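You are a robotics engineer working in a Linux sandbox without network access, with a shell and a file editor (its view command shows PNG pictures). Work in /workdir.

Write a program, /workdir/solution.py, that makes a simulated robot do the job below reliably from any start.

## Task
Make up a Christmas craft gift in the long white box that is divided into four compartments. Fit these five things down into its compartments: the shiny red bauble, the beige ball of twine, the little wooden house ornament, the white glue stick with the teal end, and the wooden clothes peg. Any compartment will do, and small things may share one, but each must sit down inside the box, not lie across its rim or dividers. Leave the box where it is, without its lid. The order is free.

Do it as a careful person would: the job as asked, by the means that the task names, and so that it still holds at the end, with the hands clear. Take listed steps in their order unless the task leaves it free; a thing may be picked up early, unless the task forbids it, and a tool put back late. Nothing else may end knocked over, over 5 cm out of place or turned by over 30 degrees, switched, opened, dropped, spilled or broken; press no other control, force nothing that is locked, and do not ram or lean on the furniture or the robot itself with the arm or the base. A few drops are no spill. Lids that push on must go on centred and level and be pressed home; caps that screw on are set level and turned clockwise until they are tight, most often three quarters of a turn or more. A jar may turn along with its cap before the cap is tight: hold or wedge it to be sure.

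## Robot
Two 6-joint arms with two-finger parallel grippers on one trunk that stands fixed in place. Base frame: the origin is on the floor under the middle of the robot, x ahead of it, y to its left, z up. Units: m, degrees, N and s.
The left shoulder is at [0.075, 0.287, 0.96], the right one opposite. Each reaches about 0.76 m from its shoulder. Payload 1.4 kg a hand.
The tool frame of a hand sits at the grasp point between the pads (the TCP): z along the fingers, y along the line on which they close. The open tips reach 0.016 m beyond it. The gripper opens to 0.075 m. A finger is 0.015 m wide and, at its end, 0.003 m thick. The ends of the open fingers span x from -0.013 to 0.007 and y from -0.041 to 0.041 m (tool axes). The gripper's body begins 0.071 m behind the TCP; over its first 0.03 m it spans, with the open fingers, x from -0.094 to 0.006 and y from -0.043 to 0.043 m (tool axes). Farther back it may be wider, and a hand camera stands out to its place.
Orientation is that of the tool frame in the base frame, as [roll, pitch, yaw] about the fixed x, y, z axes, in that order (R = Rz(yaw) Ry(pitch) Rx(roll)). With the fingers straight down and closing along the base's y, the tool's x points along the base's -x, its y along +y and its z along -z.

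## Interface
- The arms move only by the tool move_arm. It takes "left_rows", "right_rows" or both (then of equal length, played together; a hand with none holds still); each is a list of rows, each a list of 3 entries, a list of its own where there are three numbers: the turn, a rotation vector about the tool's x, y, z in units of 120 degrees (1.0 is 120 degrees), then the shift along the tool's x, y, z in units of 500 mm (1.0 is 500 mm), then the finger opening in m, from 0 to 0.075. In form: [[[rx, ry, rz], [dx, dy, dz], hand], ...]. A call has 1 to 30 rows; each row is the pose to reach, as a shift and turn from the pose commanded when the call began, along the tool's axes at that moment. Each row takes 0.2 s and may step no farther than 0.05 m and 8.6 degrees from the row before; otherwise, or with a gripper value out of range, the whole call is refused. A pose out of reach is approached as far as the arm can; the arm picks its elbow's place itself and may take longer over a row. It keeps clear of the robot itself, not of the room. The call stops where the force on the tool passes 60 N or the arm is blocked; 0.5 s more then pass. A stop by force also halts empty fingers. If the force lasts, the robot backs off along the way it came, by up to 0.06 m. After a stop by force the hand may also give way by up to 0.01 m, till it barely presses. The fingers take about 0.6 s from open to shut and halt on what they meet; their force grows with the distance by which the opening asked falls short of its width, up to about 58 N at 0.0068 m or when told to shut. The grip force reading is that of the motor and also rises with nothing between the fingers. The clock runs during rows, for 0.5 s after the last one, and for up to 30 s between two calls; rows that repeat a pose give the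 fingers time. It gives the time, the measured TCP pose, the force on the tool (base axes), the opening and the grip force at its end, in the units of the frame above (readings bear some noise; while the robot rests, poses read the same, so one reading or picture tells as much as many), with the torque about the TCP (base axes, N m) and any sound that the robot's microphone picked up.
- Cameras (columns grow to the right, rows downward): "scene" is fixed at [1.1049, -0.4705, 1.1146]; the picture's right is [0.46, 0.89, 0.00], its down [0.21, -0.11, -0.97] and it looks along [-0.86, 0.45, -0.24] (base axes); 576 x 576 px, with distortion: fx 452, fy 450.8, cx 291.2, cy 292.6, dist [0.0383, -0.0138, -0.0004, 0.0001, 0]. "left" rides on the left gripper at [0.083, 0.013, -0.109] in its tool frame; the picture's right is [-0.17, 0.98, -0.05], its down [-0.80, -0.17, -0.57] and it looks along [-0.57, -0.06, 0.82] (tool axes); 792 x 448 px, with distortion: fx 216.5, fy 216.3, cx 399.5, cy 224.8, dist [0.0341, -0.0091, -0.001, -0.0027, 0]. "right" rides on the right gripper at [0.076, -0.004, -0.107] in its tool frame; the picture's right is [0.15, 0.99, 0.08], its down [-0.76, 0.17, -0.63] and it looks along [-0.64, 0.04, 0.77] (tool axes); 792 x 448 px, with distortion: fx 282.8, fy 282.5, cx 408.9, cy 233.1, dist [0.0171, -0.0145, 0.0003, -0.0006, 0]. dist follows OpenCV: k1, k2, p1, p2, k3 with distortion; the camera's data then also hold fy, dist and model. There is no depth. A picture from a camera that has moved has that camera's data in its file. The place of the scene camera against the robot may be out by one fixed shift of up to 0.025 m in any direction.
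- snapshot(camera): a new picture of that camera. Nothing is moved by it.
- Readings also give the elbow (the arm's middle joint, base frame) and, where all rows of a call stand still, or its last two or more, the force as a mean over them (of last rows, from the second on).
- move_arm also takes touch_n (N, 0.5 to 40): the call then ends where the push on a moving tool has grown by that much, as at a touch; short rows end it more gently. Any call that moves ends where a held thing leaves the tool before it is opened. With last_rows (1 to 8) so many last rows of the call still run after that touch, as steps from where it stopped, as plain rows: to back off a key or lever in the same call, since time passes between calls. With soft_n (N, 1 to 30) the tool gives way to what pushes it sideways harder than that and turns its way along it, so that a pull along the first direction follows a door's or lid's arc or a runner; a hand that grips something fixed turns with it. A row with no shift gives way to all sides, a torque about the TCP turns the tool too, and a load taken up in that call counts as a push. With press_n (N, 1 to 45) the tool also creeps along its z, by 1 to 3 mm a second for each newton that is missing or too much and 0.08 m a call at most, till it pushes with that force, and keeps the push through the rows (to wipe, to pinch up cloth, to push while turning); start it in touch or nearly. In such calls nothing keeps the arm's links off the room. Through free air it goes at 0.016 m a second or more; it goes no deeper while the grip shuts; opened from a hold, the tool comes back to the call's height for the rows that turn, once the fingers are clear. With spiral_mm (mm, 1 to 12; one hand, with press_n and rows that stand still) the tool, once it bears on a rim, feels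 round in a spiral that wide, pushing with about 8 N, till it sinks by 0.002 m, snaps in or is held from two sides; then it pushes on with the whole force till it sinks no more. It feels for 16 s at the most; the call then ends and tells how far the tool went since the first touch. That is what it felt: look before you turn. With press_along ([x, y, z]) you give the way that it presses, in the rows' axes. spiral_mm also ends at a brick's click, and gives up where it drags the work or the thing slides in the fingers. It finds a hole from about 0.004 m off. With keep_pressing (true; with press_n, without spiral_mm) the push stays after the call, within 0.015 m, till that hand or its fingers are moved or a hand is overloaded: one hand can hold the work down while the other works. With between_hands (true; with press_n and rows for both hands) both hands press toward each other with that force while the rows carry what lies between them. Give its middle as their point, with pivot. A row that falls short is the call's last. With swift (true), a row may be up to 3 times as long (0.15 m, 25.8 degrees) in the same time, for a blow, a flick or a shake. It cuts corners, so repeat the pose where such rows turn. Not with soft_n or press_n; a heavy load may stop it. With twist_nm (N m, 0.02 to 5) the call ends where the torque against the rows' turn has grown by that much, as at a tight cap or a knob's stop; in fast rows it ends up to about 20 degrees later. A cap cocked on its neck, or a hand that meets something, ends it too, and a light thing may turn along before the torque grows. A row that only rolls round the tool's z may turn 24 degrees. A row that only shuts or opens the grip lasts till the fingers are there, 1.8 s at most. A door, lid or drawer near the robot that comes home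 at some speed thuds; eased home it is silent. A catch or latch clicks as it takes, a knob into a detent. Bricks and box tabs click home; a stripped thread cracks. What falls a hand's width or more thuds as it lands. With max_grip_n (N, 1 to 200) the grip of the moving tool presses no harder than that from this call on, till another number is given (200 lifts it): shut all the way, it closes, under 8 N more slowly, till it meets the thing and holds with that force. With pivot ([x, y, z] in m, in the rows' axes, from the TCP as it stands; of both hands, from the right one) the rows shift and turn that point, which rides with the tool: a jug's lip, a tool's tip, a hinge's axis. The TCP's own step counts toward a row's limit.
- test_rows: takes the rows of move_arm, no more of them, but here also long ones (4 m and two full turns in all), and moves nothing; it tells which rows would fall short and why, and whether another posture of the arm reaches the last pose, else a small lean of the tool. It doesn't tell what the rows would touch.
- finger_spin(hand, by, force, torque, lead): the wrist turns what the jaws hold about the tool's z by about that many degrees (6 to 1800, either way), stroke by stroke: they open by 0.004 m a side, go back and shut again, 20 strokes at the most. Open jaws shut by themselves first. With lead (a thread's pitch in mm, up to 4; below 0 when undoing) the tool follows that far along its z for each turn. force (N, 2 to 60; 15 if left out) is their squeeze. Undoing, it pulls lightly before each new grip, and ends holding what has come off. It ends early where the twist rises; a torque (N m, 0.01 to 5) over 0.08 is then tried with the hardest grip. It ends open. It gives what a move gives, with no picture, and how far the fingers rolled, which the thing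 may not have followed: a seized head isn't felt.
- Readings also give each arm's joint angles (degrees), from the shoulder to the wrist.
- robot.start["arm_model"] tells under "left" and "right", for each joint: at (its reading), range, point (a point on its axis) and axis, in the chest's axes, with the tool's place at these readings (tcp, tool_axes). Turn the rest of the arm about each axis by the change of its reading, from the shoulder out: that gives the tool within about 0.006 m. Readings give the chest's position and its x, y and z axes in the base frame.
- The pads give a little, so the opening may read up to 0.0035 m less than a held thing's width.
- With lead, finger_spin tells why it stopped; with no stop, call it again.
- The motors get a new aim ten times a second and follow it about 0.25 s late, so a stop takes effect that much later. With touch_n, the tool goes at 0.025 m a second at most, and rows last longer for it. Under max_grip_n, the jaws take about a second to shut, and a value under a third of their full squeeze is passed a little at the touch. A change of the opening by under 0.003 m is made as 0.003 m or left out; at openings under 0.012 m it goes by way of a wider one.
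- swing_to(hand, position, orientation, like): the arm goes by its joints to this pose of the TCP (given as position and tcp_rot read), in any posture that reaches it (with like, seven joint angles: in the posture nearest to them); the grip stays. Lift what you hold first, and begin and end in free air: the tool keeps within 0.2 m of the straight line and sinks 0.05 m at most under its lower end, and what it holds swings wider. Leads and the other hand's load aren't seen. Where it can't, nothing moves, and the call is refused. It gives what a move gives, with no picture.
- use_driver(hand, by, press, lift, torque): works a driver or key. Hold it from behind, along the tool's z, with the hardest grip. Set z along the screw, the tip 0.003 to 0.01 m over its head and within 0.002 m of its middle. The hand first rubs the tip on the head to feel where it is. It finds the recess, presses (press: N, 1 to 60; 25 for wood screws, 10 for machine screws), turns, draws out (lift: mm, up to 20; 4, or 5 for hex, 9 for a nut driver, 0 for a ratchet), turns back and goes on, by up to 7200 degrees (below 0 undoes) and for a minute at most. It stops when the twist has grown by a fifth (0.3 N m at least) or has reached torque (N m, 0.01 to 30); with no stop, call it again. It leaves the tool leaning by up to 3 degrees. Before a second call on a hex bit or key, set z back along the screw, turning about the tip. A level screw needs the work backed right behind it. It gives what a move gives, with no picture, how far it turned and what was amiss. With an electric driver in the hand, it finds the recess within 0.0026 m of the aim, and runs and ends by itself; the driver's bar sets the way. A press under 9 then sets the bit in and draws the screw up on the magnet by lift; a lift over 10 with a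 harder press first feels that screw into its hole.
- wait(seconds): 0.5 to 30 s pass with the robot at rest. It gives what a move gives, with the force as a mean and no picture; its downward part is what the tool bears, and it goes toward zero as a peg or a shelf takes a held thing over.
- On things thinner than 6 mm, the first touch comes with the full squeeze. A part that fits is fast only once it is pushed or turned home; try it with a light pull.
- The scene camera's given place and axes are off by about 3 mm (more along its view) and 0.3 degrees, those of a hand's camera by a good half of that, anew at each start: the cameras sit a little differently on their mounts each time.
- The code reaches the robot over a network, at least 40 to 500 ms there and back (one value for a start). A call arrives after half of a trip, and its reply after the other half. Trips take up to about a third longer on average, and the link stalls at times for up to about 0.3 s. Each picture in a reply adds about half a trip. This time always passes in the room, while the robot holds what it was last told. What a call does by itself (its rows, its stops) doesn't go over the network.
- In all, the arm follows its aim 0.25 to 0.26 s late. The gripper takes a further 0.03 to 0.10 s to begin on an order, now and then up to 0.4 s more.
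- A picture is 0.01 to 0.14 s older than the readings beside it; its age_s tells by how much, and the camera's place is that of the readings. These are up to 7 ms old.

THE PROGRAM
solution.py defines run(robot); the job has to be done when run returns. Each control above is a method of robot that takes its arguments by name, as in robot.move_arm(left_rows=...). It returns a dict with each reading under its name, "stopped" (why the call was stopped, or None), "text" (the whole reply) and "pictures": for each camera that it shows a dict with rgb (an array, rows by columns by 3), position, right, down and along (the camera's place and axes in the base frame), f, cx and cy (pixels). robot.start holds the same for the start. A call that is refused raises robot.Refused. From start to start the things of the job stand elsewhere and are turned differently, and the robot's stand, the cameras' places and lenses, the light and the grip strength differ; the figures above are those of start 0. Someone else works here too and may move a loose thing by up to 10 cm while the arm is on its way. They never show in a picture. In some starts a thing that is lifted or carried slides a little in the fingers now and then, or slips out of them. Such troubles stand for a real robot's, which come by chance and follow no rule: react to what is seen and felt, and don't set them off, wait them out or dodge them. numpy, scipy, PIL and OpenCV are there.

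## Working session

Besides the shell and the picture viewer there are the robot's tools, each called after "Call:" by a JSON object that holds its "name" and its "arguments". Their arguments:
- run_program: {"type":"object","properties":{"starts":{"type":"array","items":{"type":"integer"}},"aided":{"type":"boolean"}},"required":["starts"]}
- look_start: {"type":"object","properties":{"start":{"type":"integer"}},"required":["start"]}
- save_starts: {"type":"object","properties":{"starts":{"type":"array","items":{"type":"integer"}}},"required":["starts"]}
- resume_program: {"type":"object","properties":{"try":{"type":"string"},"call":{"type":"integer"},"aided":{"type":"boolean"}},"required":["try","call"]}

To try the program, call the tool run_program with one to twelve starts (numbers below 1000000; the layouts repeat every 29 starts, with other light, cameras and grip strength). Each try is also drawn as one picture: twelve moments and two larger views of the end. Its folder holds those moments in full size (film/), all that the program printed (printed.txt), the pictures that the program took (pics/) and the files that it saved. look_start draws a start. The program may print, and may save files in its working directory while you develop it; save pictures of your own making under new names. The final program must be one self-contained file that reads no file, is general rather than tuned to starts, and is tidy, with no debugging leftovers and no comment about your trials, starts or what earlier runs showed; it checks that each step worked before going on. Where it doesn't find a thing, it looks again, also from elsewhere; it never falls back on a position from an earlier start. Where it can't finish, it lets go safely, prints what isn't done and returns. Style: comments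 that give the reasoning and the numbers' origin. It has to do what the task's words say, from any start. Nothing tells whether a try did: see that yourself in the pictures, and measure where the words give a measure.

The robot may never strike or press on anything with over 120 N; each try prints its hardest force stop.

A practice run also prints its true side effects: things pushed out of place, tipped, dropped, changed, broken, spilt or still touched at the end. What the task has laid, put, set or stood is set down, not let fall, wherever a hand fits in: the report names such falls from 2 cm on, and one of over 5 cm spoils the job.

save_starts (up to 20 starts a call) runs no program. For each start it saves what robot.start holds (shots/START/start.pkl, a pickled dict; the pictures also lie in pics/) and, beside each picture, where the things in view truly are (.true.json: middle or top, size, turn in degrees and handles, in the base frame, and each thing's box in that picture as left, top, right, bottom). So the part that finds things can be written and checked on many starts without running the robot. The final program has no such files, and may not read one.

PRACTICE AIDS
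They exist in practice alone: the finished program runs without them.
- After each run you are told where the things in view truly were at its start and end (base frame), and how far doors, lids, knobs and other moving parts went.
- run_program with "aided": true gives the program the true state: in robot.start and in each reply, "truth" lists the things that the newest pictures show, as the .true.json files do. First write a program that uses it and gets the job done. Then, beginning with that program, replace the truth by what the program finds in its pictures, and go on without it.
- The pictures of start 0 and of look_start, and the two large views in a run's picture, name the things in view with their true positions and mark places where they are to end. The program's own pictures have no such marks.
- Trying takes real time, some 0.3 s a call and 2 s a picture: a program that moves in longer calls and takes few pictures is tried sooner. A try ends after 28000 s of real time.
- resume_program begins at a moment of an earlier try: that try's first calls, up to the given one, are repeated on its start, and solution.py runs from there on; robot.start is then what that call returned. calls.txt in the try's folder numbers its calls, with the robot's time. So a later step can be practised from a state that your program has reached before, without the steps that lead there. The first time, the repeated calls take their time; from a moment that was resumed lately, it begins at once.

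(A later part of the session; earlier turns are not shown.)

```bash
cd /workdir; cat parts/50_calib.py parts/60_arm.py
```

```text
# --------------------------------------------------------------- calibration

class Calibration:
    """Where the hands, their cameras and the box truly are.

    The hands lie centimetres and degrees from where they are read, but for steady
    reasons: each link sits a little askew and sags, and so does the camera's mount.
    A Kalman filter learns these flaws from every picture of the box and of the fingers.
    """

    # An arm's flaws: the twists (mm, degrees) of its base, its six links and the camera's
    # mount, and the sag of joints 2 to 5. Their spreads were fitted to pictures of the box.
    ARM_SPREAD = np.r_[np.ravel(np.repeat([MM, DEG], 3) * [
        (6, 6, 6, 0.7, 0.7, 0.7), (0.5, 0.5, 0.5, 0.1, 0.1, 0.1), (2, 2, 2, 0.2, 0.3, 0.2),
        (2, 2, 2, 0.2, 0.3, 0.2), (1, 1, 1, 0.4, 2.3, 0.4), (0.5, 0.5, 0.5, 1.4, 0.1, 0.1),
        (0.7, 0.7, 0.7, 0.1, 0.1, 2.4), (2.5, 2.5, 2.5, 0.25, 0.25, 0.25)]),
        np.array([0.25, 0.25, 0.5, 0.6]) * DEG]
    USUAL = np.r_[np.zeros(4), -1.1, np.zeros(43), 0.5, 0.15, 0.9, 0.8] * DEG
    PART = {"left": np.arange(52), "right": np.arange(52, 104), "box": np.arange(104, 108)}
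    SCATTER = 0.7, 0.1  # mm and degrees that differ from picture to picture
    SURPRISE = 22  # chi-square of six numbers that chance passes once in a thousand

    def __init__(self, start):
        self.mount = {hand: inverse(read_pose(start, hand)) @ View(start["pictures"][hand]).pose
                      for hand in SIDE}
        # The box (x, y, z, heading) is somewhere ahead, on a top of a desk's height.
        self.state = np.r_[self.USUAL, self.USUAL, 0.55, 0, 0.76, 0]
        self.spread = np.diag(np.r_[self.ARM_SPREAD, self.ARM_SPREAD, 0.3, 0.3, 0.015, 3] ** 2)

    def values(self, part, state=None):
        return (self.state if state is None else state)[..., self.PART[part]]

    def box(self, state=None):
        values = self.values("box", state)
        return pose(about(2, values[..., 3]), values[..., :3])

    def tool(self, hand, joints, state=None):
        """The true tool pose at joint readings."""
        flaws, _, sag = np.split(self.values(hand, state), [42, 48], -1)
        return forward(hand, joints + (sag * burden(joints)) @ np.eye(4, 6, 1),
                       flaws.reshape(*flaws.shape[:-1], 7, 6))

    def joints(self, hand, tool, rounds=3):
        """The joint readings at which the tool truly has this pose."""
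        joints = backward(hand, tool)
        for _ in range(rounds):
            joints = backward(hand, tool @ inverse(self.tool(hand, joints)) @ forward(hand, joints))
        return joints

    def eye(self, hand, state=None):
        """The camera's pose in the tool's frame."""
        return self.mount[hand] @ twist(self.values(hand, state)[..., 42:48])

    def camera(self, view, state=None):
        return self.tool(view.hand, view.joints, state) @ self.eye(view.hand, state)

    def box_from(self, view):
        """The box's pose in a view's camera frame, as a function of the state."""
        return lambda state: inverse(self.camera(view, state)) @ self.box(state)

    def loosen_box(self, shift, angle):
        """Allow for the box having slid by about so many mm and degrees."""
        index = self.PART["box"]
        self.spread[index, index] += np.array([shift * MM, shift * MM, 0, angle * DEG]) ** 2

    def loosen_arm(self, hand, share):
        """Give the flaws of the arm's base and links back a share of their spread."""
        index = self.PART[hand][:42]
        self.spread[index, index] += (share * self.ARM_SPREAD[:42]) ** 2

    def linearised(self, predict, state):
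        """A predicted pose, the rates of its twist by the state, and its own scatter."""
        poses = predict(state + 1e-6 * np.eye(len(state) + 1, len(state), -1))
        rates = untwist(inverse(poses[0]) @ poses[1:]).T / 1e-6
        return poses[0], rates, covariance(*self.SCATTER, inverse(poses[0]))

    def doubt(self, predict):
        _, rates, scatter = self.linearised(predict, self.state)
        return rates @ self.spread @ rates.T + scatter

    def learn(self, predict, seen, known):
        """Take in a pose seen with the information `known`, unless it is unbelievable."""
        state = self.state
        for _ in range(4):
            expected, rates, scatter = self.linearised(predict, state)
            miss = untwist(inverse(expected) @ seen) + rates @ (state - self.state)
            doubt = rates @ self.spread @ rates.T + scatter + 2 * np.linalg.inv(known + np.eye(6))
            gain = np.linalg.solve(doubt, rates @ self.spread).T
            state = self.state + gain @ miss
        if miss @ np.linalg.solve(doubt, miss) > self.SURPRISE:
            return False
        self.state, self.spread = state, self.spread - gain @ doubt @ gain.T
        return True

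    def sight_fingers(self, view):
        """Learn the camera's mount from the outline of the fingers."""
        view.pose = self.eye(view.hand)
        fingers = gripper_shape(view.gap)
        shifts = grid(*[np.arange(-9, 9.1, 0.75) * MM] * 3)
        where = pose(place=shifts[view.match(fingers, pose()[None], shifts, 1.2)[0].argmax()])
        where, known = fit([view], fingers, where, covariance(3, 0.25, view.pose),
                           (2, 1.5, 1, 1), pose())
        return self.learn(lambda state: inverse(self.eye(view.hand, state)),
                          inverse(view.pose) @ where, known)

    def sight_box(self, view, others=()):
        """Learn from the box's outline about where it is expected. True if it is there,
        False if it is not, None if too little of it is in sight to tell."""
        view.pose, box = self.camera(view), self.box()
        if view.match(BOX, box[None], others=others)[1] < 0.2:
            return None
        self.loosen_arm(view.hand, 0.05)  # the flaws are not all there is: old pictures fade
        doubt = 2 * self.doubt(self.box_from(view)) + covariance(np.array([1, 1, 0]), 0.2)
        best = fit_box(view, box[None], doubt, box, others)
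        if best.clarity < BOX_CLEAR:
            doubt += covariance(5, 0.5)
            poses = box @ twist(RANDOM.multivariate_normal(np.zeros(6), doubt / 2, 300))
            starts = likeliest(view, poses, grid(*[np.arange(-3, 4) * 5 * MM] * 2, [0]), 5)
            farther = fit_box(view, starts, doubt, box, others)
            best = farther if farther.score > 1.15 * best.score else best
        sighting = self.box_from(view), best.seen, best.known
        learnt = best.clarity > BOX_FAINT and self.learn(*sighting)
        if not learnt and best.clarity > BOX_CLEAR and best.score > 0.12:
            # So clear a sight is right: either the box has slid or the filter is too sure.
            self.loosen_box(8, 3)
            self.loosen_arm(view.hand, 0.4)
            learnt = self.learn(*sighting)
        view.pose = self.camera(view)
        return bool(learnt)

    def find_box(self, views, others=()):
        """Search views for the box anywhere in reach; the fullest sight of it counts."""
        fits = []
        for view in views:
            view.pose = self.camera(view)
            height = self.box()[2, 3]
            middles = grid(np.arange(0.38, 0.76, 0.09), np.arange(-0.27, 0.28, 0.09),
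                           height + np.array([-15, 0, 15]) * MM)
            headings = pose(about(2, np.arange(0, 180, 5) * DEG))
            poses = np.concatenate([shifted(headings, middle) for middle in middles])
            starts = likeliest(view, poses, grid(*[np.arange(-7, 8) * 6 * MM] * 2, [0]), 10)
            fits.append((fit_box(view, starts, covariance(20, 4), None, others), view))
            if fits[-1][0].score > BOX_CLEAR:
                break
        best, view = max(fits, key=lambda pair: pair[0].score)
        if best.clarity < BOX_FAINT or best.score < BOX_FAINT / 2:
            return False
        # The box looks the same turned by half a turn: keep the nearer heading.
        flipped = (view.pose @ best.seen)[:3, 0] @ self.box()[:3, 0] < 0
        self.loosen_box(100, 45)
        half_turn = pose(about(2, np.pi * flipped))
        if not self.learn(lambda state: self.box_from(view)(state) @ half_turn,
                          best.seen, best.known):
            return False
        return any([self.sight_box(other, others) for other in views if other is not view])

    def locate_box(self, views, others):
        """Learn from views of the box: where it was last seen, or else wherever it is."""
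        known = self.spread[-1, -1] < (10 * DEG) ** 2
        sights = [self.sight_box(view, others) for view in views if known]
        return sights.count(True) > sights.count(False) or self.find_box(views, others)


# ---------------------------------------------------------------------- arms

TRAVEL_HEIGHT = 115 * MM  # the house's loop, the highest thing in reach, ends at 95 mm
EMPTY_GAP = 4 * MM  # the thinnest thing, the peg, keeps the pads 7 mm apart or more


class Setback(Exception):
    """A step did not go as planned: the hand has to come clear and look again."""


def within_reach(joints):
    """Room (radians) that a posture leaves. A nearly straight elbow follows badly, so
    it counts as ending 10 degrees early."""
    return np.minimum(joint_room(joints), joints[..., 2] - JOINT_LOW[2] - 10 * DEG)


def pointing(hand, place, tilt, heading):
    """A tool pose with the fingers down, tilted away from the arm's base (degrees)."""
    out = np.arctan2(*(place - arm_base(hand)).T[1::-1])
    return pose(about(2, out) @ about(1, np.pi - tilt * DEG) @ about(2, out - heading * DEG), place)


def drawn_back(tool, rise):
    """A tool pose raised along the pads' plane, so that they pass what lies between them."""
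    way = UP - tool[:3, 1] * tool[2, 1]
    return shifted(tool, way * rise / way[2])


class Arm:
    """One arm, moved by true tool poses.

    `goal` is the posture last wanted, `aim` the one commanded for it and `joints` the one
    read. Friction holds each joint a little behind its aim, on the side that it came from
    (`drag`, -1 to 1). What error is left at the tool, `trim` learns and makes good.
    """

    FRICTION = np.array([0.22, 0.5, 0.4, 0.3, 0.18, 0.2]) * DEG  # the measured lag
    PLAY = np.array([0.1, 0, 0, 0, 0, 0]) * DEG  # the part of it that only pictures show

    def __init__(self, robot, hand, calibration):
        self.robot, self.hand, self.calibration = robot, hand, calibration
        self.drag, self.trim, self.opening = np.zeros(6), np.zeros(3), WIDEST
        self.note(robot.start)
        self.aim = self.goal = self.joints
        self.view = None  # the latest picture
        self.load = self.grasp = None  # the thing held, and its pose in the tool's frame

    def note(self, reply):
        self.joints = backward(self.hand, read_pose(reply, self.hand)) - self.PLAY * self.drag
        self.gap = reply[self.hand + "_finger_gap"]

    def tool(self):
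        return self.calibration.tool(self.hand, self.joints)

    def posture(self, tool):
        """Joints for a tool pose; if that is too far, the hand tilts outward till it reaches."""
        out = unit(np.cross(tool[:3, 3] - arm_base(self.hand), UP))
        tilted = pose(turn(np.arange(60)[:, None] * DEG * out) @ tool[:3, :3], tool[:3, 3])
        joints = self.calibration.joints(self.hand, tilted)
        joints[:, 4:] = np.clip(joints[:, 4:], JOINT_LOW[4:] + DEG, JOINT_HIGH[4:] - DEG)
        return joints[np.minimum(within_reach(joints), 0).argmax()]

    def miss(self, tool):
        """The shift and the turn that would bring the hand to its posture for a tool pose."""
        here, there = forward(self.hand, np.array([self.joints, self.posture(tool)]))
        return (there - here)[:3, 3], turn_vector(there[:3, :3] @ here[:3, :3].T)

    def send(self, aims, **options):
        """Command a run of postures, cut into rows of 40 mm and 8 degrees at most."""
        rows = [self.aim]
        for aim in aims:
            fine = forward(self.hand, np.linspace(rows[-1], aim, 21))
            steps = untwist(inverse(fine[:-1]) @ fine[1:])
            size = np.maximum(norm(steps[:, :3]) / 0.04, norm(steps[:, 3:]) / (8 * DEG)).max()
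            rows += list(np.linspace(rows[-1], aim, int(20 * size) + 2)[1:])
        for first in range(0, len(rows) - 1, 30):
            batch = np.array(rows[first:first + 31])
            poses = forward(self.hand, batch)
            options[self.hand + "_rows"] = [
                [list(step[3:] / (120 * DEG)), list(step[:3] / 0.5), float(self.opening)]
                for step in untwist(inverse(poses[0]) @ poses[1:])]
            try:
                reply = self.robot.move_arm(**options)
            except self.robot.Refused as refusal:
                raise Setback(f"a move was refused: {refusal}") from None
            self.note(reply)
            short = reply["stopped"] or any("out of reach" in key for key in reply)
            self.aim = self.joints if short else batch[-1]  # cut short, it holds where it is
            if self.load and self.gap < EMPTY_GAP:
                raise Setback("it slipped out of the fingers")
            if reply["stopped"]:
                raise Setback(f"the {self.hand} arm stopped: {reply['stopped']}")
            if short:
                return

    def follow(self, tools):
        """Move through some tool poses without a halt."""
        aims = []
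        for tool in tools:
            goal = self.posture(shifted(tool, self.trim))
            self.drag = np.clip(self.drag + (goal - self.goal) / (0.25 * DEG), -1, 1)
            self.goal = goal
            lag = self.FRICTION * self.drag
            lag[1] *= burden(goal)[0]  # the shoulder's friction grows with its load
            aims.append(goal + lag)
        self.send(aims)

    def step(self, tool, gains=(0.4, 0.4, 0.6)):
        """Move to a nearby pose and learn from the shift that is left, which is returned.
        The soft joints press with 0.45 N a mm, so the trim's limit keeps any push light."""
        self.follow([tool])
        left = self.miss(tool)[0]
        self.trim = np.clip(self.trim + left * gains, -8 * MM, 8 * MM)
        return left

    def line(self, goal, stride):
        """Poses on the straight way from here to a goal."""
        start = self.tool()
        way, swing = (goal - start)[:3, 3], turn_vector(goal[:3, :3] @ start[:3, :3].T)
        shares = np.linspace(0, 1, int(norm(way) / stride) + 2)[1:, None]
        return pose(turn(shares * swing) @ start[:3, :3], start[:3, 3] + shares * way)

    def lift(self, goal):
        self.follow(self.line(goal, 10 * MM))

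    def lower(self, goal, stride=11 * MM):
        """Go down to a pose step by step, or as far as the hand gets; it then eases off."""
        tools, free_trim = self.line(goal, stride), self.trim
        for k, tool in enumerate(tools, 1):
            slack = stride / (2 if k < len(tools) else 8)
            if not any(self.step(tool)[2] > -slack for _ in range(3)):
                self.trim = free_trim  # what was learnt while pushing would drag the box along
                self.follow([self.tool()])
                return

    def above(self, tool, height):
        """This pose, raised as far as hand and load need to clear a height over the table."""
        for _ in range(3):
            reached = self.calibration.tool(self.hand, self.posture(tool))
            balls = gripper_at(reached, self.gap)
            if self.load:
                balls = np.vstack([balls, balls_at(reached @ self.grasp, self.load.balls)])
            lack = self.calibration.box()[2, 3] + height - (balls[:, 2] - balls[:, 3]).min()
            tool = shifted(tool, max(lack, 0) * UP)
        return tool

    def rise(self):
        """Go straight up till hand and load are over everything."""
        high = self.above(self.tool(), TRAVEL_HEIGHT)
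        if self.miss(high)[0][2] > 8 * MM:
            self.lift(high)

    def travel(self, goal):
        """Go over everything to a goal, or to the place above it."""
        self.rise()
        end = self.posture(self.above(goal, TRAVEL_HEIGHT))
        path = self.calibration.tool(self.hand, np.linspace(self.joints, end, 6)[1:])
        self.follow([self.above(tool, TRAVEL_HEIGHT) for tool in path])

    def reach(self, tool):
        """Go to a pose just over the things. True if the hand was nearly there."""
        shift, swing = self.miss(tool)
        if norm(shift[:2]) > 25 * MM or norm(swing) > 12 * DEG:
            self.travel(tool)
        self.lower(tool, 22 * MM)
        for _ in range(3):
            if norm(self.miss(tool)[0][:2]) > 1.2 * MM:
                self.step(tool, (0.4, 0.4, 0))  # in height, friction would only make it hunt
        if norm(self.miss(tool)[0] * (1, 1, 0.5)) > 10 * MM:
            raise Setback("something is in the hand's way")
        return norm(shift[:2]) < 10 * MM and abs(shift[2]) < 25 * MM and norm(swing) < 8 * DEG

    def grip(self, opening, **options):
        self.opening = np.clip(opening, 0, WIDEST)
        self.send([self.aim] * 3, **options)

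    def look(self):
        """A picture from this hand, with the posture at which it was taken."""
        picture = self.robot.snapshot(camera=self.hand)["pictures"][self.hand]
        view = self.view = View(picture, self.hand, self.gap)
        read = view.pose @ inverse(self.calibration.mount[self.hand])
        view.joints = backward(self.hand, read) - self.PLAY * self.drag
        return view
```

```bash
cd /workdir; cat parts/70_plan.py
```

```text
# ------------------------------------------------------------------ planning
# The fingers flare to 10 cm, the compartments are 6.5 cm wide and the far ones lie at
# the end of the arms' reach. So grip and resting place are chosen together, by a random
# search for the least risk. Room is reckoned with balls, as rows of (x, y, z, radius).

PICK_PLAY, RELEASE_PLAY = 20 * MM, 8 * MM  # opening beyond a thing's width
GENTLE_FALL = 15 * MM  # from 2 cm on a thing counts as let fall


def past_corner(a, b):
    """Signed distance from the quarter plane in which a and b are both negative."""
    return np.where(np.minimum(a, b) > 0, np.sqrt(a * a + b * b), np.maximum(a, b))


def slot_sides(slot):
    """Where compartment 0 to 3 begins and ends along the box."""
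    low = np.where(slot > 0, (slot - 2) * DIVIDER_PITCH + DIVIDER / 2, WALL - BOX_X)
    high = np.where(slot < 3, (slot - 1) * DIVIDER_PITCH - DIVIDER / 2, BOX_X - WALL)
    return np.float32(low * MM), np.float32(high * MM)


def slot_at(place):
    """The compartment at a place in the box's frame; None beside the box."""
    if abs(place[0]) < BOX_X * MM and abs(place[1]) < BOX_Y * MM:
        return np.clip(np.floor(place[0] / (DIVIDER_PITCH * MM)) + 2, 0, 3)
    return None


def box_room(balls, slot=None):
    """Clearance of balls (box frame) that come down beside the box or into a compartment."""
    x, y, z, radius = np.moveaxis(balls, -1, 0)
    z = z - 2 * MM  # a finger's edge dips between two of its balls
    over_rim = z - BOX_TOP * MM
    beside = past_corner(abs(x) - BOX_X * MM, abs(y) - BOX_Y * MM)
    room = past_corner(beside, over_rim)
    if slot is not None:
        low, high = slot_sides(np.asarray(slot)[..., None])
        within = np.minimum(past_corner(-beside - WALL * MM, over_rim),
                            past_corner(np.minimum(x - low, high - x), z - DIVIDER_TOP * MM))
        # Only the hand's large parts may hang outside: a wall could pass between small balls.
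        room = np.where(radius > 14 * MM, np.maximum(within, room), within)
    return (room - radius).min(-1)


def ball_room(coming, lying):
    """Clearance of balls (..., n, 4) that come from above to balls (m, 4) that lie there."""
    room = np.full(coming.shape[:-1], np.float32(0.1))
    if len(lying):
        outside = np.maximum((lying[:, :3] - lying[:, 3:]).min(0) - UP - coming[..., :3],
                             coming[..., :3] - (lying[:, :3] + lying[:, 3:]).max(0))
        near = outside.max(-1) < coming[..., 3] + 15 * MM
        x, y, z, radius = coming[near].T.copy()
        room[near] = np.min([np.sqrt((x - a) ** 2 + (y - b) ** 2 + np.maximum(z - c, 0) ** 2) - r
                             for a, b, c, r in np.float32(lying)], 0) - radius
    return room.min(-1)


def risk(room):
    """1 at a touch, falling off with 2.5 mm, which is about how exactly the hand moves."""
    depth = -np.asarray(room, float) / (2.5 * MM)
    return np.where(depth < 0, np.exp(np.minimum(depth, 0)), (1 + depth) ** 2)


def reach_risk(calibration, hand, tool):
    """Risk of a tool pose, and of the last 15 mm down to it; a degree counts as 1 mm."""
    room = np.minimum(*[within_reach(calibration.joints(hand, shifted(tool, rise * UP), 1))
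                        for rise in (0, 0.015)])
    joints = backward(hand, tool)
    too_far = norm((forward(hand, joints) - tool)[..., :3, 3])
    # Past 50 degrees of tilt the forearm comes down among the things on the table.
    flat = np.maximum(np.arccos(-0.999 * tool[..., 2, 2]) - 50 * DEG, 0) / (15 * DEG)
    # With the elbow under 45 degrees, the hand's height scatters by 5 mm and more.
    shaky = 0.3 * ramp(joints[..., 2], 50 * DEG, 25 * DEG)
    return risk(room / DEG * MM - too_far) + flat ** 2 + shaky + 0.5 * (1 + tool[..., 2, 2])


Way = namedtuple("Way", "risk side slot genes opening pick grasp spot lying coming")


def among(ways, index):
    return Way(*[field[index] for field in ways])


class Planner:
    """The ways to take one thing from where it lies and set it into the box.

    A way has the fingers' opening and the tool's pose at the pick, the thing's pose in
    the tool's frame (`grasp`) and in the box's at the release (`spot`), and the balls of
    the thing (`lying`) and of thing and gripper (`coming`) there. It is made from 16
    genes between -1 and 1: eight for the grip and eight for the spot.
    """

    def __init__(self, calibration, thing, where, around):
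        self.calibration, self.thing, self.where = calibration, thing, where
        self.around = around  # the balls of each other thing, in the box's frame
        self.reserved = []  # those of the things and grippers that are still to come
        self.held = None  # once gripped: the grasp, and the gap between the pads

    def grips(self, hand, genes):
        """For genes of grips: risk, opening, tool pose, grasp and the width held."""
        thing, rotation = self.thing, self.where[:3, :3]
        heading, cant, lean, slide, climb, bite, skew, tip = genes.T
        across = (about(2, np.pi * heading) @ about(0, 45 * DEG * cant))[:, :, 1] @ rotation
        if len(thing.flats):
            across = thing.flats[(across @ thing.flats.T).argmax(1)]
        spans = across @ thing.body.corners.T
        width, middle = np.ptp(spans, axis=1), (spans.max(1) + spans.min(1)) / 2
        point = np.c_[slide, 0 * slide, np.maximum(climb, 0) * abs(across[:, 1])] * thing.slide
        point += across * (middle - (point * across).sum(1))[:, None]
        y = across @ rotation.T
        x = unit(np.cross(UP + 1e-6, y))
        upright = pose(np.stack([x, y, np.cross(x, y)], -1), apply(self.where, point))
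        bite = thing.bite + (3 + 7 * bite) * MM
        # The pad's middle line runs back from the tip by 0.3 mm for each mm up.
        leaning = (pose(about(1, -(10 + 65 * lean) * DEG))
                   @ pose(place=np.c_[MM + 0.3 * bite, 0 * bite, bite - 16 * MM]))
        grasp = inverse(upright @ leaning) @ self.where
        # The hand may come askew: the light thing then turns square to the pads as they shut.
        tool = upright @ pose(about(2, 30 * DEG * skew ** 3) @ about(0, 30 * DEG * tip ** 3)) @ leaning
        needed = 2 * abs(apply(inverse(tool) @ self.where, thing.shape.corners)[..., 1]).max(1)
        opening = np.minimum(needed + PICK_PLAY, WIDEST)

        to_box = inverse(self.calibration.box())
        gripper = gripper_at(to_box @ tool, opening)
        risks = (reach_risk(self.calibration, hand, tool) + risk(bite - thing.bite + 4 * MM)
                 + risk(2 * (gripper[..., 2] - gripper[..., 3]).min(1) + 4 * MM)
                 + risk(box_room(gripper, slot_at((to_box @ self.where)[:3, 3])))
                 + sum(risk(ball_room(gripper, balls) - 3 * MM) for balls in self.around)
                 + 0.05 * slide ** 2 + (point[:, 2] / (30 * MM)) ** 2 + 0.3 * y[:, 2] ** 2
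                 + 2 * skew ** 4 + 6 * tip ** 4)
        if len(thing.loop):
            x, y, z, radius = np.moveaxis(balls_at(grasp, thing.loop), -1, 0)
            # Distance from a shut finger: from its tip, its front, its slanting back, its pad.
            off = np.max([z - 16 * MM, x - 7 * MM, 0.62 * z - 0.79 * x - 16.5 * MM,
                          width[:, None] / 2 - abs(y)], 0)
            risks += risk((np.minimum(off, z + 66 * MM) - radius).min(1) + 2 * MM)
        return risks, opening, tool, grasp, width

    def ways(self, hand, genes):
        thing, box = self.thing, self.calibration.box()
        if self.held:
            grasp, width = (np.repeat([value], len(genes), 0) for value in self.held)
            risks, opening, pick = 0, width, self.where @ inverse(grasp)
        else:
            risks, opening, pick, grasp, width = self.grips(hand, genes[:, :8])
        sway, (heading, drop, slot, along, across) = genes[:, 8:11], genes[:, 11:].T
        slot = np.floor(1.999 * slot + 2)
        spot = pose(about(2, np.pi * heading) @ self.where[:3, :3] @ turn(sway * thing.sway))
        balls = balls_at(spot, thing.balls)
        least = (balls[..., :3] - balls[..., 3:]).min(1).T
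        most = (balls[..., :3] + balls[..., 3:]).max(1).T
        inner = (BOX_Y - WALL) * MM
        for k, share, (low, high) in (0, along, slot_sides(slot)), (1, across, (-inner, inner)):
            spot[:, k, 3] = ((1 - share) * (low - least[k]) + (1 + share) * (high - most[k])) / 2
        spot[:, 2, 3] = FLOOR * MM - least[2] + (drop + 1) ** 2 * 9 * MM
        rest = FLOOR * MM - (thing.body.corners @ self.where[2, :3]).min()
        fall = np.maximum(spot[:, 2, 3] - rest, 0)
        place = spot @ inverse(grasp)
        lying, gripper = balls_at(spot, thing.balls), gripper_at(place, width + RELEASE_PLAY)
        coming = np.concatenate([lying, gripper], 1)
        # A finger that grazes a wall only nudges the box; a thing on its top edge is stuck.
        risks = (risks + reach_risk(self.calibration, hand, box @ place)
                 + risk(box_room(lying, slot) + MM) + risk(box_room(gripper, slot) + 2 * MM)
                 + risk((gripper[..., 2] - gripper[..., 3]).min(1) + 3 * MM)
                 + sum(risk(ball_room(coming, balls)) for balls in self.around)
                 + sum(risk(ball_room(lying * [1, 1, -1, 1], balls * [1, 1, -1, 1]))
                       for balls in self.reserved)
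                 + 0.3 * fall / GENTLE_FALL + (fall / GENTLE_FALL) ** 3 + 0.05 * (sway ** 2).sum(1))
        if thing is BAUBLE:
            # Its stiff loop has to get under the dividers' tops, too, and 5 degrees
            # of doubt about its heading make 7 mm at its end.
            loop = lying[:, 1:]
            risks += (risk(DIVIDER_TOP * MM + fall - loop[..., 2].max(1))
                      + risk(box_room(loop, slot) - 9 * MM))
        return Way(risks, np.full(len(genes), SIDE[hand]), slot, genes, opening, pick, grasp, spot,
                   lying, coming)

    def search(self, hand, seeds=np.zeros((0, 16)), slot=None, rounds=30):
        """The least risky way for each of 15 parts of each compartment (or of one), best
        first. Keeping them all lets things make room for each other."""
        genes = np.vstack([seeds, RANDOM.uniform(-1, 1, (1500, 16))])
        kept, kept_risks = np.zeros((0, 16)), np.zeros(0)
        for scale in np.geomspace(0.4, 0.08, rounds):
            if slot is not None:
                genes[:, 13] = (slot - 1.5) / 2
            risks = np.r_[kept_risks, self.ways(hand, genes).risk]
            genes, risks = np.vstack([kept, genes])[risks.argsort()], np.sort(risks)
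            parts = np.floor((0.9995 * genes[:, 13:] + 1) / 2 * [4, 3, 5]) @ [15, 5, 1]
            first = np.sort(np.unique(parts, return_index=True)[1])
            kept, kept_risks = genes[first], risks[first]
            odds = 1 / (kept_risks + 1)
            genes = kept[RANDOM.choice(len(kept), 500, p=odds / odds.sum())]
            genes += (RANDOM.normal(0, scale, genes.shape) * RANDOM.exponential(1, (500, 1))
                      * (RANDOM.random(genes.shape) < 0.3))
            genes[:, [0, 11]] = wrap(np.pi * genes[:, [0, 11]]) / np.pi
            genes = np.clip(genes, -1, 1)
        return self.ways(hand, kept)

    def revise(self, hand, way):
        """A way brought up to date; if it has grown riskier, the best one in its compartment."""
        same = among(self.ways(hand, way.genes[None]), 0)
        if same.risk < way.risk + 0.3:
            return same
        return among(self.search(hand, way.genes[None], way.slot), 0)


def arrange(options):
    """One way for each thing, in their order, so that together they risk least."""
    beam = [(0.0, [])]
    for ways in options:
        longer = []
        for total, chosen in beam:
            risks = total + ways.risk + sum(risk(ball_room(ways.coming, way.lying))
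                                            + 0.1 * (ways.slot == way.slot) for way in chosen)
            longer += [(risks[k], chosen + [among(ways, k)]) for k in np.argsort(risks)[:25]]
        longer.sort(key=lambda entry: entry[0])
        # No more than four alike in their compartments, or these would crowd out the rest.
        beam, counts = [], Counter()
        for total, chosen in longer:
            slots = tuple(way.slot for way in chosen)
            counts[slots] += 1
            if counts[slots] <= (4 if len(chosen) > 1 else 15) and len(beam) < 120:
                beam.append((total, chosen))
    return beam[0]
```

```bash
cd /workdir; cat parts/80_job.py; cat dev/trace.py; cat dev/ed.py
```

```text
# --------------------------------------------------------------------- scene

TABLE = np.array([(0.25, -0.6), (0.8, 0.6)])  # the part of it that the arms can reach
# True sights have a likeness of 0.65 to 1.3, false ones mostly under 0.5.
SURE, LIKELY, FAINT = 0.75, 0.5, 0.3


class Scene:
    """What the pictures have shown: each thing's pose, with the box's pose at that time."""

    def __init__(self, calibration):
        self.calibration, self.places = calibration, {}

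    def note(self, thing, where):
        self.places[thing] = where, self.calibration.box()

    def where(self, thing):
        """What lies in the box has gone along with it. What lies on the table only follows
        the box's height, by which the table's is known."""
        (where, then), now = self.places[thing], self.calibration.box()
        if slot_at((inverse(then) @ where)[:3, 3]) is None:
            return shifted(where, (now - then)[2, 3] * UP)
        return now @ inverse(then) @ where

    def in_box(self, thing):
        return inverse(self.calibration.box()) @ self.where(thing)

    def bodies(self, but=None):
        return [(thing.body, self.where(thing)) for thing in self.places if thing is not but]

    def around(self, thing):
        return [balls_at(self.in_box(other), other.balls) for other in self.places
                if other is not thing]

    def seated(self, thing):
        """Whether a thing is down in a compartment: it reaches the lower half of it, and its
        body ends within 1 cm of the rim (the twine and the house are nearly as tall)."""
        if thing not in self.places or slot_at(self.in_box(thing)[:3, 3]) is None:
            return False
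        heights = apply(self.in_box(thing), thing.body.corners)[:, 2] / MM
        return heights.min() < DIVIDER_TOP / 2 and heights.max() < BOX_TOP + 10

    def look(self, arm, fingers=False):
        """Take a picture and learn from it how the hand holds its load."""
        view = arm.look()
        if fingers:
            self.calibration.sight_fingers(view)
        view.pose = self.calibration.eye(arm.hand)
        view.blank(gripper_shape(view.gap), pose())
        if arm.load:
            arm.grasp = in_hand(view, arm.load, arm.grasp)
            view.blank(arm.load.body, arm.grasp)
        return view

    def watch(self, arm):
        """A picture, and whether it shows the box where it should be (None: it cannot tell)."""
        view = self.look(arm)
        return view, self.calibration.sight_box(view, self.bodies(arm.load))

    def candidates(self, thing, views, reach, others):
        """Batches of rough poses with their odds. The usual come first: where it was, and
        the usual way up on the table or the box's floor. A thing that has fallen may also
        lie on another face, or across the dividers or the rim."""
        box = self.calibration.box()
        corners = TABLE if reach is None else self.where(thing)[:2, 3] + [[-reach], [reach]]
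        middles = cells(*corners)
        beside = (abs(apply(inverse(box), middles)[:, :2]) - (BOX_X * MM, BOX_Y * MM)).max(1)
        for level in FLOOR, DIVIDER_TOP, BOX_TOP:
            def ground(place):
                inside = slot_at(apply(inverse(box), place[None])[0]) is not None
                return box[2, 3] + inside * level * MM

            for k, rests in enumerate(thing.rests):
                poses = search(views, thing, middles[(beside < CELL / 2) | (level == FLOOR)],
                               rests, ground, others)
                if thing in self.places:
                    last = self.where(thing)
                    rest = rests[np.einsum("nij,ij->n", rests[:, :3, :3], last[:3, :3]).argmax()]
                    poses.append(shifted(rest, [*last[:2, 3], ground(last[:3, 3])]))
                yield (0.85 if k or level != FLOOR else 1), poses

    def find(self, thing, views, reach=None, least=LIKELY):
        """Search views for a thing, within `reach` of its last place or on the whole table.
        Returns its likeness, and notes its place if that is enough."""
        for view in views:
            view.pose = self.calibration.camera(view)
        others = [(BOX, self.calibration.box())] + self.bodies(thing)
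        best, found = 0, None
        for odds, poses in self.candidates(thing, views, reach, others):
            for where in poses:
                where = refined(views, thing, where, others)
                score = odds * likeness(views, thing, where, others)
                if score > best:
                    best, found = score, where
            if best > SURE:
                break
        if best > least:
            before = self.where(thing) if thing in self.places else None
            self.note(thing, with_loop(views, found, others, before) if thing is BAUBLE else found)
        return best


# ----------------------------------------------------------------------- job

# For the left hand (the right one mirrors them): x, y, z, tilt, heading. From 25 cm over
# the table the three lookouts cover this arm's half of it.
PARKED = 0.25, 0.48, 1.02, 0, 0
LOOKOUTS = np.array([(0.33, 0.25, 1.02, 0, -10), (0.46, 0.24, 1.0, 5, -15), (0.39, 0.07, 1.0, 0, 0)])
# For what they miss: lookouts farther out, and then nearer in and from the side.
ELSEWHERE = np.array([[(0.42, 0.42, 1.0, 10, 10), (0.54, 0.22, 0.98, 20, 0), (0.46, 0.03, 0.98, 15, -40)],
                      [(0.28, 0.42, 0.98, 0, 30), (0.3, 0.12, 0.98, 0, -60), (0.44, 0.16, 0.98, 5, -70)]])
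FREE_AIR = (0.28, -0.48, 0), (0.6, 0.48, 2)  # between the trunk and the table's decorations
TRIES = 6  # for each thing
AWKWARD, HOPELESS = 10, 60  # risks that stand for an overlap of about 5 and 17 mm


def station(arm, x, y, z, tilt, heading):
    side = SIDE[arm.hand]
    return pointing(arm.hand, np.array([x, side * y, z]), tilt, side * heading)


class Job:
    def __init__(self, robot):
        self.calibration = Calibration(robot.start)
        self.scene = Scene(self.calibration)
        self.arms = {side: Arm(robot, hand, self.calibration) for hand, side in SIDE.items()}
        self.seeds, self.tries = {}, Counter()

    def park(self, but=None):
        for arm in self.arms.values():
            if arm is not but and norm(arm.miss(station(arm, *PARKED))[0]) > 0.04:
                arm.travel(station(arm, *PARKED))

    def overlook(self, arm, lookouts):
        """Pictures from one arm's lookouts, and whether the box was found in them."""
        self.park(but=arm)
        views = []
        for lookout in lookouts:
            arm.travel(station(arm, *lookout))
            views.insert(0, self.scene.look(arm, fingers=not arm.load))
        return views, self.calibration.locate_box(views, self.scene.bodies(arm.load))

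    def vantage(self, arm, thing, views):
        """The tool pose from which the camera sees most of a thing, and not as in `views`."""
        where, box = self.scene.where(thing), self.calibration.box()
        *offsets, tilt, heading = RANDOM.uniform(
            (-0.15, -0.15, 0.14, -15, -90), (0.15, 0.15, 0.22, 35, 90), (1500, 5)).T
        places = np.clip(np.transpose(offsets) + (*where[:2, 3], box[2, 3]), *FREE_AIR)
        tools = pointing(arm.hand, places, tilt, heading)
        joints = self.calibration.joints(arm.hand, tools)
        cameras = tools @ self.calibration.eye(arm.hand)
        eyes, points = cameras[:, None, :3, 3], apply(where, RANDOM.choice(thing.body.corners, 12))
        hidden = np.any([shape.hides(apply(inverse(at), points), apply(inverse(at), eyes))
                         for shape, at in [(BOX, box)] + self.scene.bodies(thing)], 0)
        framed = arm.view.shows(arm.view.pixels(apply(inverse(cameras), where[:3, 3] + 0.05 * CORE)))
        faults = (hidden.mean(1) + 2 * (~framed).mean(1) + 2 * norm(eyes[:, 0] - where[:3, 3])
                  + sum(ramp(norm(eyes[:, 0] - view.pose[:3, 3]), 0.08, 0) for view in views)
                  + 0.1 * norm(joints - arm.joints) + 5 * (within_reach(joints) < 2 * DEG))
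        return tools[faults.argmin()]

    def look_for(self, arm, thing):
        """Find a thing at or near its last place, looking from up to three sides."""
        self.park(but=arm)
        arm.opening, views = WIDEST, []
        for _ in range(3):
            arm.travel(self.vantage(arm, thing, views))
            views.append(self.scene.watch(arm)[0])
            # Someone may have moved it by 10 cm, or it has rolled.
            if any(self.scene.find(thing, views[-1:], reach, SURE) > SURE
                   for reach in (CELL, 3 * CELL)):
                return True
        return self.scene.find(thing, views, 4 * CELL) > LIKELY

    def make_out(self, thing, views):
        """Find a thing in views of the whole table; a doubtful find gets a closer look."""
        known = dict(self.scene.places)
        score = self.scene.find(thing, views, least=FAINT)
        if FAINT < score <= SURE:
            nearer = self.arms[1 if self.scene.where(thing)[1, 3] > 0 else -1]
            if not self.look_for(nearer, thing):
                self.scene.places = known
                return False
        return score > FAINT

    def survey(self, things):
        """Search the whole table for the box and these things, if need be from elsewhere."""
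        box_seen = False
        for lookouts in LOOKOUTS, *ELSEWHERE:
            views, found = zip(*[self.overlook(arm, lookouts) for arm in self.arms.values()])
            if any(found):
                box_seen = True
                things = [thing for thing in things if not self.make_out(thing, sum(views, []))]
                if not things:
                    return
        if not box_seen:
            raise Setback("the box is not to be seen")

    def plan(self, things):
        """The planner and way for the next of the things, leaving room for the others."""
        choices = []
        for thing in things:
            planner = Planner(self.calibration, thing, self.scene.where(thing),
                              self.scene.around(thing))
            ways = []
            for hand in SIDE:
                ways.append(planner.search(hand, self.seeds.get((thing, hand), np.zeros((0, 16)))))
                self.seeds[thing, hand] = ways[-1].genes
            choices.append((planner, Way(*map(np.concatenate, zip(*ways)))))
        # What is awkward to get at waits till its neighbours are out of the way.
        choices.sort(key=lambda choice: max(choice[1].risk.min(), AWKWARD))
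        planners, options = zip(*choices)
        first, *later = arrange(options)[1]
        planners[0].reserved = [way.coming for way in later]
        return planners[0], first

    def take(self, arm, planner, way):
        """Close in on a thing, looking at each stage, and grip it."""
        thing, views = planner.thing, []
        arm.opening = WIDEST
        arm.travel(way.pick @ pose(place=(0, 0, -0.14)))
        for _ in range(5):
            views.append(self.scene.watch(arm)[0])
            # The newest picture has to show it by itself; all of them together place it best.
            if any(self.scene.find(thing, some, 20 * MM) < LIKELY for some in (views[-1:], views)):
                raise Setback("it is not where it was")
            planner.where = self.scene.where(thing)
            way = planner.revise(arm.hand, way)
            arm.opening = way.opening
            top = apply(planner.where, thing.shape.corners)[:, 2].max()
            if arm.reach(drawn_back(way.pick, top + 30 * MM - way.pick[2, 3])) and len(views) > 1:
                break
        arm.lower(way.pick)
        if norm(arm.miss(way.pick)[0]) > 5 * MM:
            raise Setback("the fingers did not get down beside it")
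        arm.grip(0, max_grip_n=thing.force)
        width = np.ptp(apply(way.grasp, thing.body.corners)[:, 1])
        if not -8 * MM < arm.gap - width < 5 * MM:  # the pads give by up to 3.5 mm
            arm.grip(way.opening)
            raise Setback("the fingers did not shut on it as they should")
        arm.load, arm.grasp = thing, way.grasp
        self.scene.look(arm)
        return way

    def line_up(self, arm, planner, way):
        """Hold the load just over its compartment, and correct by what the camera shows of
        both till nothing is left to correct. Returns the way and the pose to let go at."""
        limit = way.risk + AWKWARD
        for looks in range(6):
            place = self.calibration.box() @ way.spot @ inverse(arm.grasp)
            if arm.reach(arm.above(place, (BOX_TOP + 16) * MM)) and looks:
                return way, place
            lost = self.scene.watch(arm)[1] is False
            if lost and not self.overlook(arm, LOOKOUTS)[1]:
                raise Setback("the box is not where it was")
            planner.held, planner.around = (arm.grasp, arm.gap), self.scene.around(arm.load)
            way = planner.revise(arm.hand, way)
            if way.risk > limit:
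                raise Setback("it does not fit in as it is held")
        raise Setback("it could not be lined up with its compartment")

    def set_down(self, arm, planner, way):
        """Lower the load into its compartment, and let go only once it is down."""
        for _ in range(3):
            way, place = self.line_up(arm, planner, way)
            arm.lower(place)
            where = arm.tool() @ arm.grasp
            lowest = apply(inverse(self.calibration.box()) @ where, arm.load.body.corners)[:, 2].min()
            self.calibration.loosen_box(3, 1)  # a graze on the way down shifts the light box
            if lowest < FLOOR * MM + GENTLE_FALL or norm(arm.miss(place)[0]) < 4 * MM:
                self.scene.note(arm.load, where)
                self.let_go(arm)
                return
            arm.rise()
        raise Setback("it did not go down into its compartment")

    def let_go(self, arm):
        """Open just enough to be free of the load, and draw the fingers out."""
        if arm.load:
            arm.load, held = None, arm.gap
            for _ in range(4):
                arm.grip(held + RELEASE_PLAY)
                # Fingers that have opened against two walls would lift the box with them,
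                # so they shut again by the least step that the gripper makes.
                arm.grip(arm.gap - 3.3 * MM)
                if arm.gap > held + 3 * MM:  # the pads spring back by 2 mm
                    break
                arm.lift(drawn_back(arm.tool(), 6 * MM))
        arm.lift(drawn_back(arm.tool(), 45 * MM))
        arm.rise()

    def come_clear(self, arm):
        """After a setback: put what is still held back where it came from, and rise."""
        if arm.load and arm.gap > EMPTY_GAP:
            with suppress(Setback):
                back = self.scene.where(arm.load) @ inverse(arm.grasp)
                arm.reach(arm.above(back, 30 * MM))
                arm.lower(back)
        if arm.load:
            self.scene.note(arm.load, arm.tool() @ arm.grasp)
        self.let_go(arm)

    def attempt(self, things):
        """Try to put the next of the things in, and see where it is afterwards."""
        planner, way = self.plan(things)
        thing, arm = planner.thing, self.arms[way.side]
        self.tries[thing] += 1
        self.park(but=arm)
        try:
            if way.risk > HOPELESS:
                raise Setback("there is no safe way to take it and put it in")
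            self.set_down(arm, planner, self.take(arm, planner, way))
        except Setback as setback:
            print(f"The {thing.name}: {setback}.")
            self.come_clear(arm)
        if not self.look_for(arm, thing):
            # What was let go at a compartment's floor may just be hidden by its walls.
            if not self.scene.seated(thing):
                del self.scene.places[thing]
            self.survey([thing])

    def undone(self):
        return [thing for thing in THINGS if not self.scene.seated(thing)]

    def do(self):
        self.survey(self.undone()[::-1])  # the large things first, as they hide others
        while things := [thing for thing in self.undone()
                         if thing in self.scene.places and self.tries[thing] < TRIES]:
            self.attempt(things)
        self.park()


def run(robot):
    job = Job(robot)
    for _ in range(3):
        try:
            for arm in job.arms.values():
                if arm.load:
                    job.come_clear(arm)
            job.do()
            break
        except Setback as setback:
            print(f"Starting afresh: {setback}.")
    for thing in job.undone():
        print(f"Not done: the {thing.name} is not in the box.")
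    if not job.undone():
        print("All five things sit in the box's compartments.")
# ---- development tracing (not part of the final program)
import resource,builtins,pickle,time,traceback
np.set_printoptions(precision=1,suppress=True,linewidth=220)
_LOG=open('log.txt','w',buffering=1);_REC=[];_S={'n':0,'pic':0,'t':0,'truth':{}}
def _log(*a):
    m=resource.getrusage(0).ru_maxrss>>10
    if m>_S.get('m',0)+20: _S['m']=m;builtins.print(f"[{_S['n']} {_S['t']:.0f}s] MEM",m,file=_LOG)
    builtins.print(f"[{_S['n']} {_S['t']:.0f}s]",*a,file=_LOG)
def print(*a): _log('PRINT',*a);builtins.print(*a)
_LONG={'box':'divided bauble box',TWINE:'ball of twine',HOUSE:'wooden house ornament',BAUBLE:'boxed bauble',GLUE:'glue stick',PEG:'clothes peg'}
def _a(T): return f'tilt{np.arccos(-T[2,2]*.9999)/DEG:3.0f} cant{np.arcsin(T[2,1])/DEG:4.0f} lean{np.arctan2(-T[2,0],-T[2,2])/DEG:4.0f}'
def _p(T): return f"{T[:3,3]/MM} rpy{Rotation.from_matrix(T[:3,:3]).as_euler('xyz',degrees=True).round()}"
def _w(w): return f"{'LR'[int(w.side<0)]}{w.slot:.0f} risk {w.risk:.1f} pick {_a(w.pick)} sk{(30*w.genes[6:8]**3).round()} grasp {w.grasp[:3,3]/MM} place {_a(w.spot@inverse(w.grasp))} spot {_p(w.spot)} room {box_room(w.lying,w.slot)/MM:.0f} {box_room(w.coming[len(w.lying):],w.slot)/MM:.0f}"
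class _Robot:
    def __init__(s,r): s.r=r;s.start=r.start;s.Refused=r.Refused;_REC.append(r.start);_S['truth'].update({t['name']:t for t in r.start.get('truth',[])})
    def move_arm(s,**k):
        o=s.r.move_arm(**k);_S['n']+=1;_S['t']=o['t'];_S['last']=o;_REC.append({a:b for a,b in o.items() if a not in('truth',) and (a!='text' or o['stopped'])})
        odd={a:b for a,b in o.items() if b and a not in('t','text','truth','pictures') and not a.startswith(('left_','right_','chest')) and 'allow a turn' not in a}
        if odd:_log('ODD',odd)
        return o
    def snapshot(s,**k):
        if _S['n']>560: raise KeyError('too long')
        o=s.r.snapshot(**k);_S['n']+=1;_S['pic']+=1;_REC.append(o);_S['truth'].update({t['name']:t for t in o.get('truth',[])});return o
def _wrap(owner,name,after):
    f=getattr(owner,name) if owner else globals()[name]
    def g(*a,**k):
        t=time.process_time();r=f(*a,**k);_S['dt']=time.process_time()-t;after(r,*a,**k);return r
    setattr(owner,name,g) if owner else globals().__setitem__(name,g)
def _draw(view,items,name):
    im=cv2.resize(view.rgb[...,::-1],None,fx=1.5,fy=1.5,interpolation=cv2.INTER_CUBIC)
    for sh,T,col in items:
        _,P,px,st=view.outline(sh,T[None])
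        for p,s,z in zip(px,st,P[:,2]):
            a=((p-s*.25+.5)*1.5-.5)*16;b=((p+s*.25+.5)*1.5-.5)*16
            if z>.02 and abs(a).max()<1e6: cv2.line(im,tuple(int(x) for x in a),tuple(int(x) for x in b),col,1,cv2.LINE_AA,4)
    cv2.imwrite(name,im)
def _follow(r,s,postures,**k):
    B=inverse(s.calibration.box());T=s.tool();G=postures[-1]
    _log('   mv',s.hand[0],'at',(B@T)[:3,3]/MM,'err',(B@T-B@G)[:3,3]/MM,'F',_S['last'][s.hand+'_ft_force'],f'gap {s.gap/MM:.1f}','trim',s.trim/MM,f'j3 {s.joints[2]/DEG:.0f}')
def _send(r,s,aims,**k): _AIMS.append((_S['n'],s.hand,np.array(aims),s.aim,s.goal,s.drag,s.joints,s.trim,s.load and s.load.name))
_AIMS=[]
def _look(v,s):
    v.n=_S['n'];_log(f'  pic {v.n}',s.hand,_a(s.tool()))
def _sight(r,s,v,others=()):
    m=np.ravel(v.match(BOX,s.box()[None],others=others))
    _log(f'  box in pic {v.n}',r,f'{m[0]/(m[1]+.01):.2f} seen {m[1]:.2f}',s.state[-4:-1]/MM,round(s.state[-1]/DEG,1));_draw(v,[(BOX,s.box(),(255,0,0))]+[(a,b,(0,255,255)) for a,b in others],f'b{v.n:03d}.jpg')
def _find(r,s,th,views,*a,**k):
    _log(f' find {th.name} {[v.n for v in views]} {a} -> {r:.2f}',_p(s.in_box(th)) if th in s.places else None,f"{_S['dt']:.0f}s")
    if th in s.places and len(views)<5:
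        for v in views:_draw(v,[(th.shape,s.where(th),(0,255,0))],f'f{v.n:03d}.jpg')
def _inhand(r,v,th,g):
    m=np.ravel(v.match(th.body,r[None],blur=.8))
    _log(f'  in hand pic {v.n} {m[0]/(m[1]+.1)/th.outline:.2f} seen {m[1]:.2f} moved',(r-g)[:3,3]/MM,turn_vector(r[:3,:3]@g[:3,:3].T)/DEG);_draw(v,[(th.shape,g,(0,0,255)),(th.shape,r,(0,255,0))],f'h{v.n:03d}.jpg')
_wrap(Arm,'send',_send);_wrap(Arm,'follow',_follow);_wrap(Arm,'look',_look);_wrap(Calibration,'sight_box',_sight);_wrap(Scene,'find',_find);_wrap(None,'in_hand',_inhand)
_wrap(Arm,'lower',lambda r,s,g,*a:_log('  lower',a,'miss',s.miss(g)[0]/MM))
_wrap(Arm,'grip',lambda r,s,o,**k:_log(f'  grip {o/MM:.1f} gap {s.gap/MM:.1f}',_S['last'][s.hand+'_grip_force'],'at',(inverse(s.calibration.box())@s.tool())[:3,3]/MM))
_wrap(Planner,'revise',lambda r,s,h,w,**k:_log(' revise',f"{_S['dt']:.0f}s",_w(r)))
_wrap(None,'arrange',lambda r,o:[_log(f'PLAN {r[0]:.1f}',_w(w)) for w in r[1]])
_wrap(Calibration,'find_box',lambda r,s,*a:_log(' find_box',r,f"{_S['dt']:.0f}s"))
_run=run
def run(robot):
    t=time.time()
    try:_run(_Robot(robot))
    except Exception: print(traceback.format_exc())
    finally:
        _log(f'END real {time.time()-t:.0f}s cpu {time.process_time():.0f}s pics',_S['pic']);pickle.dump(_AIMS,open('aims.pkl','wb'));pickle.dump(_REC,open('rec.pkl','wb'))
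def ed(f,*pairs):
    import glob
    p=glob.glob(f'/workdir/parts/{f}*')[0] if f[0].isdigit() else f'/workdir/{f}';s=open(p).read()
    for x in pairs:
        assert s.count(x[0])==1,(f,x[0],s.count(x[0]))
        if len(x)==2: s=s.replace(*x)
        else: a=s.index(x[0]);b=s.index(x[1],a);s=s[:a]+x[2]+s[b:]
    open(p,'w').write(s)
```

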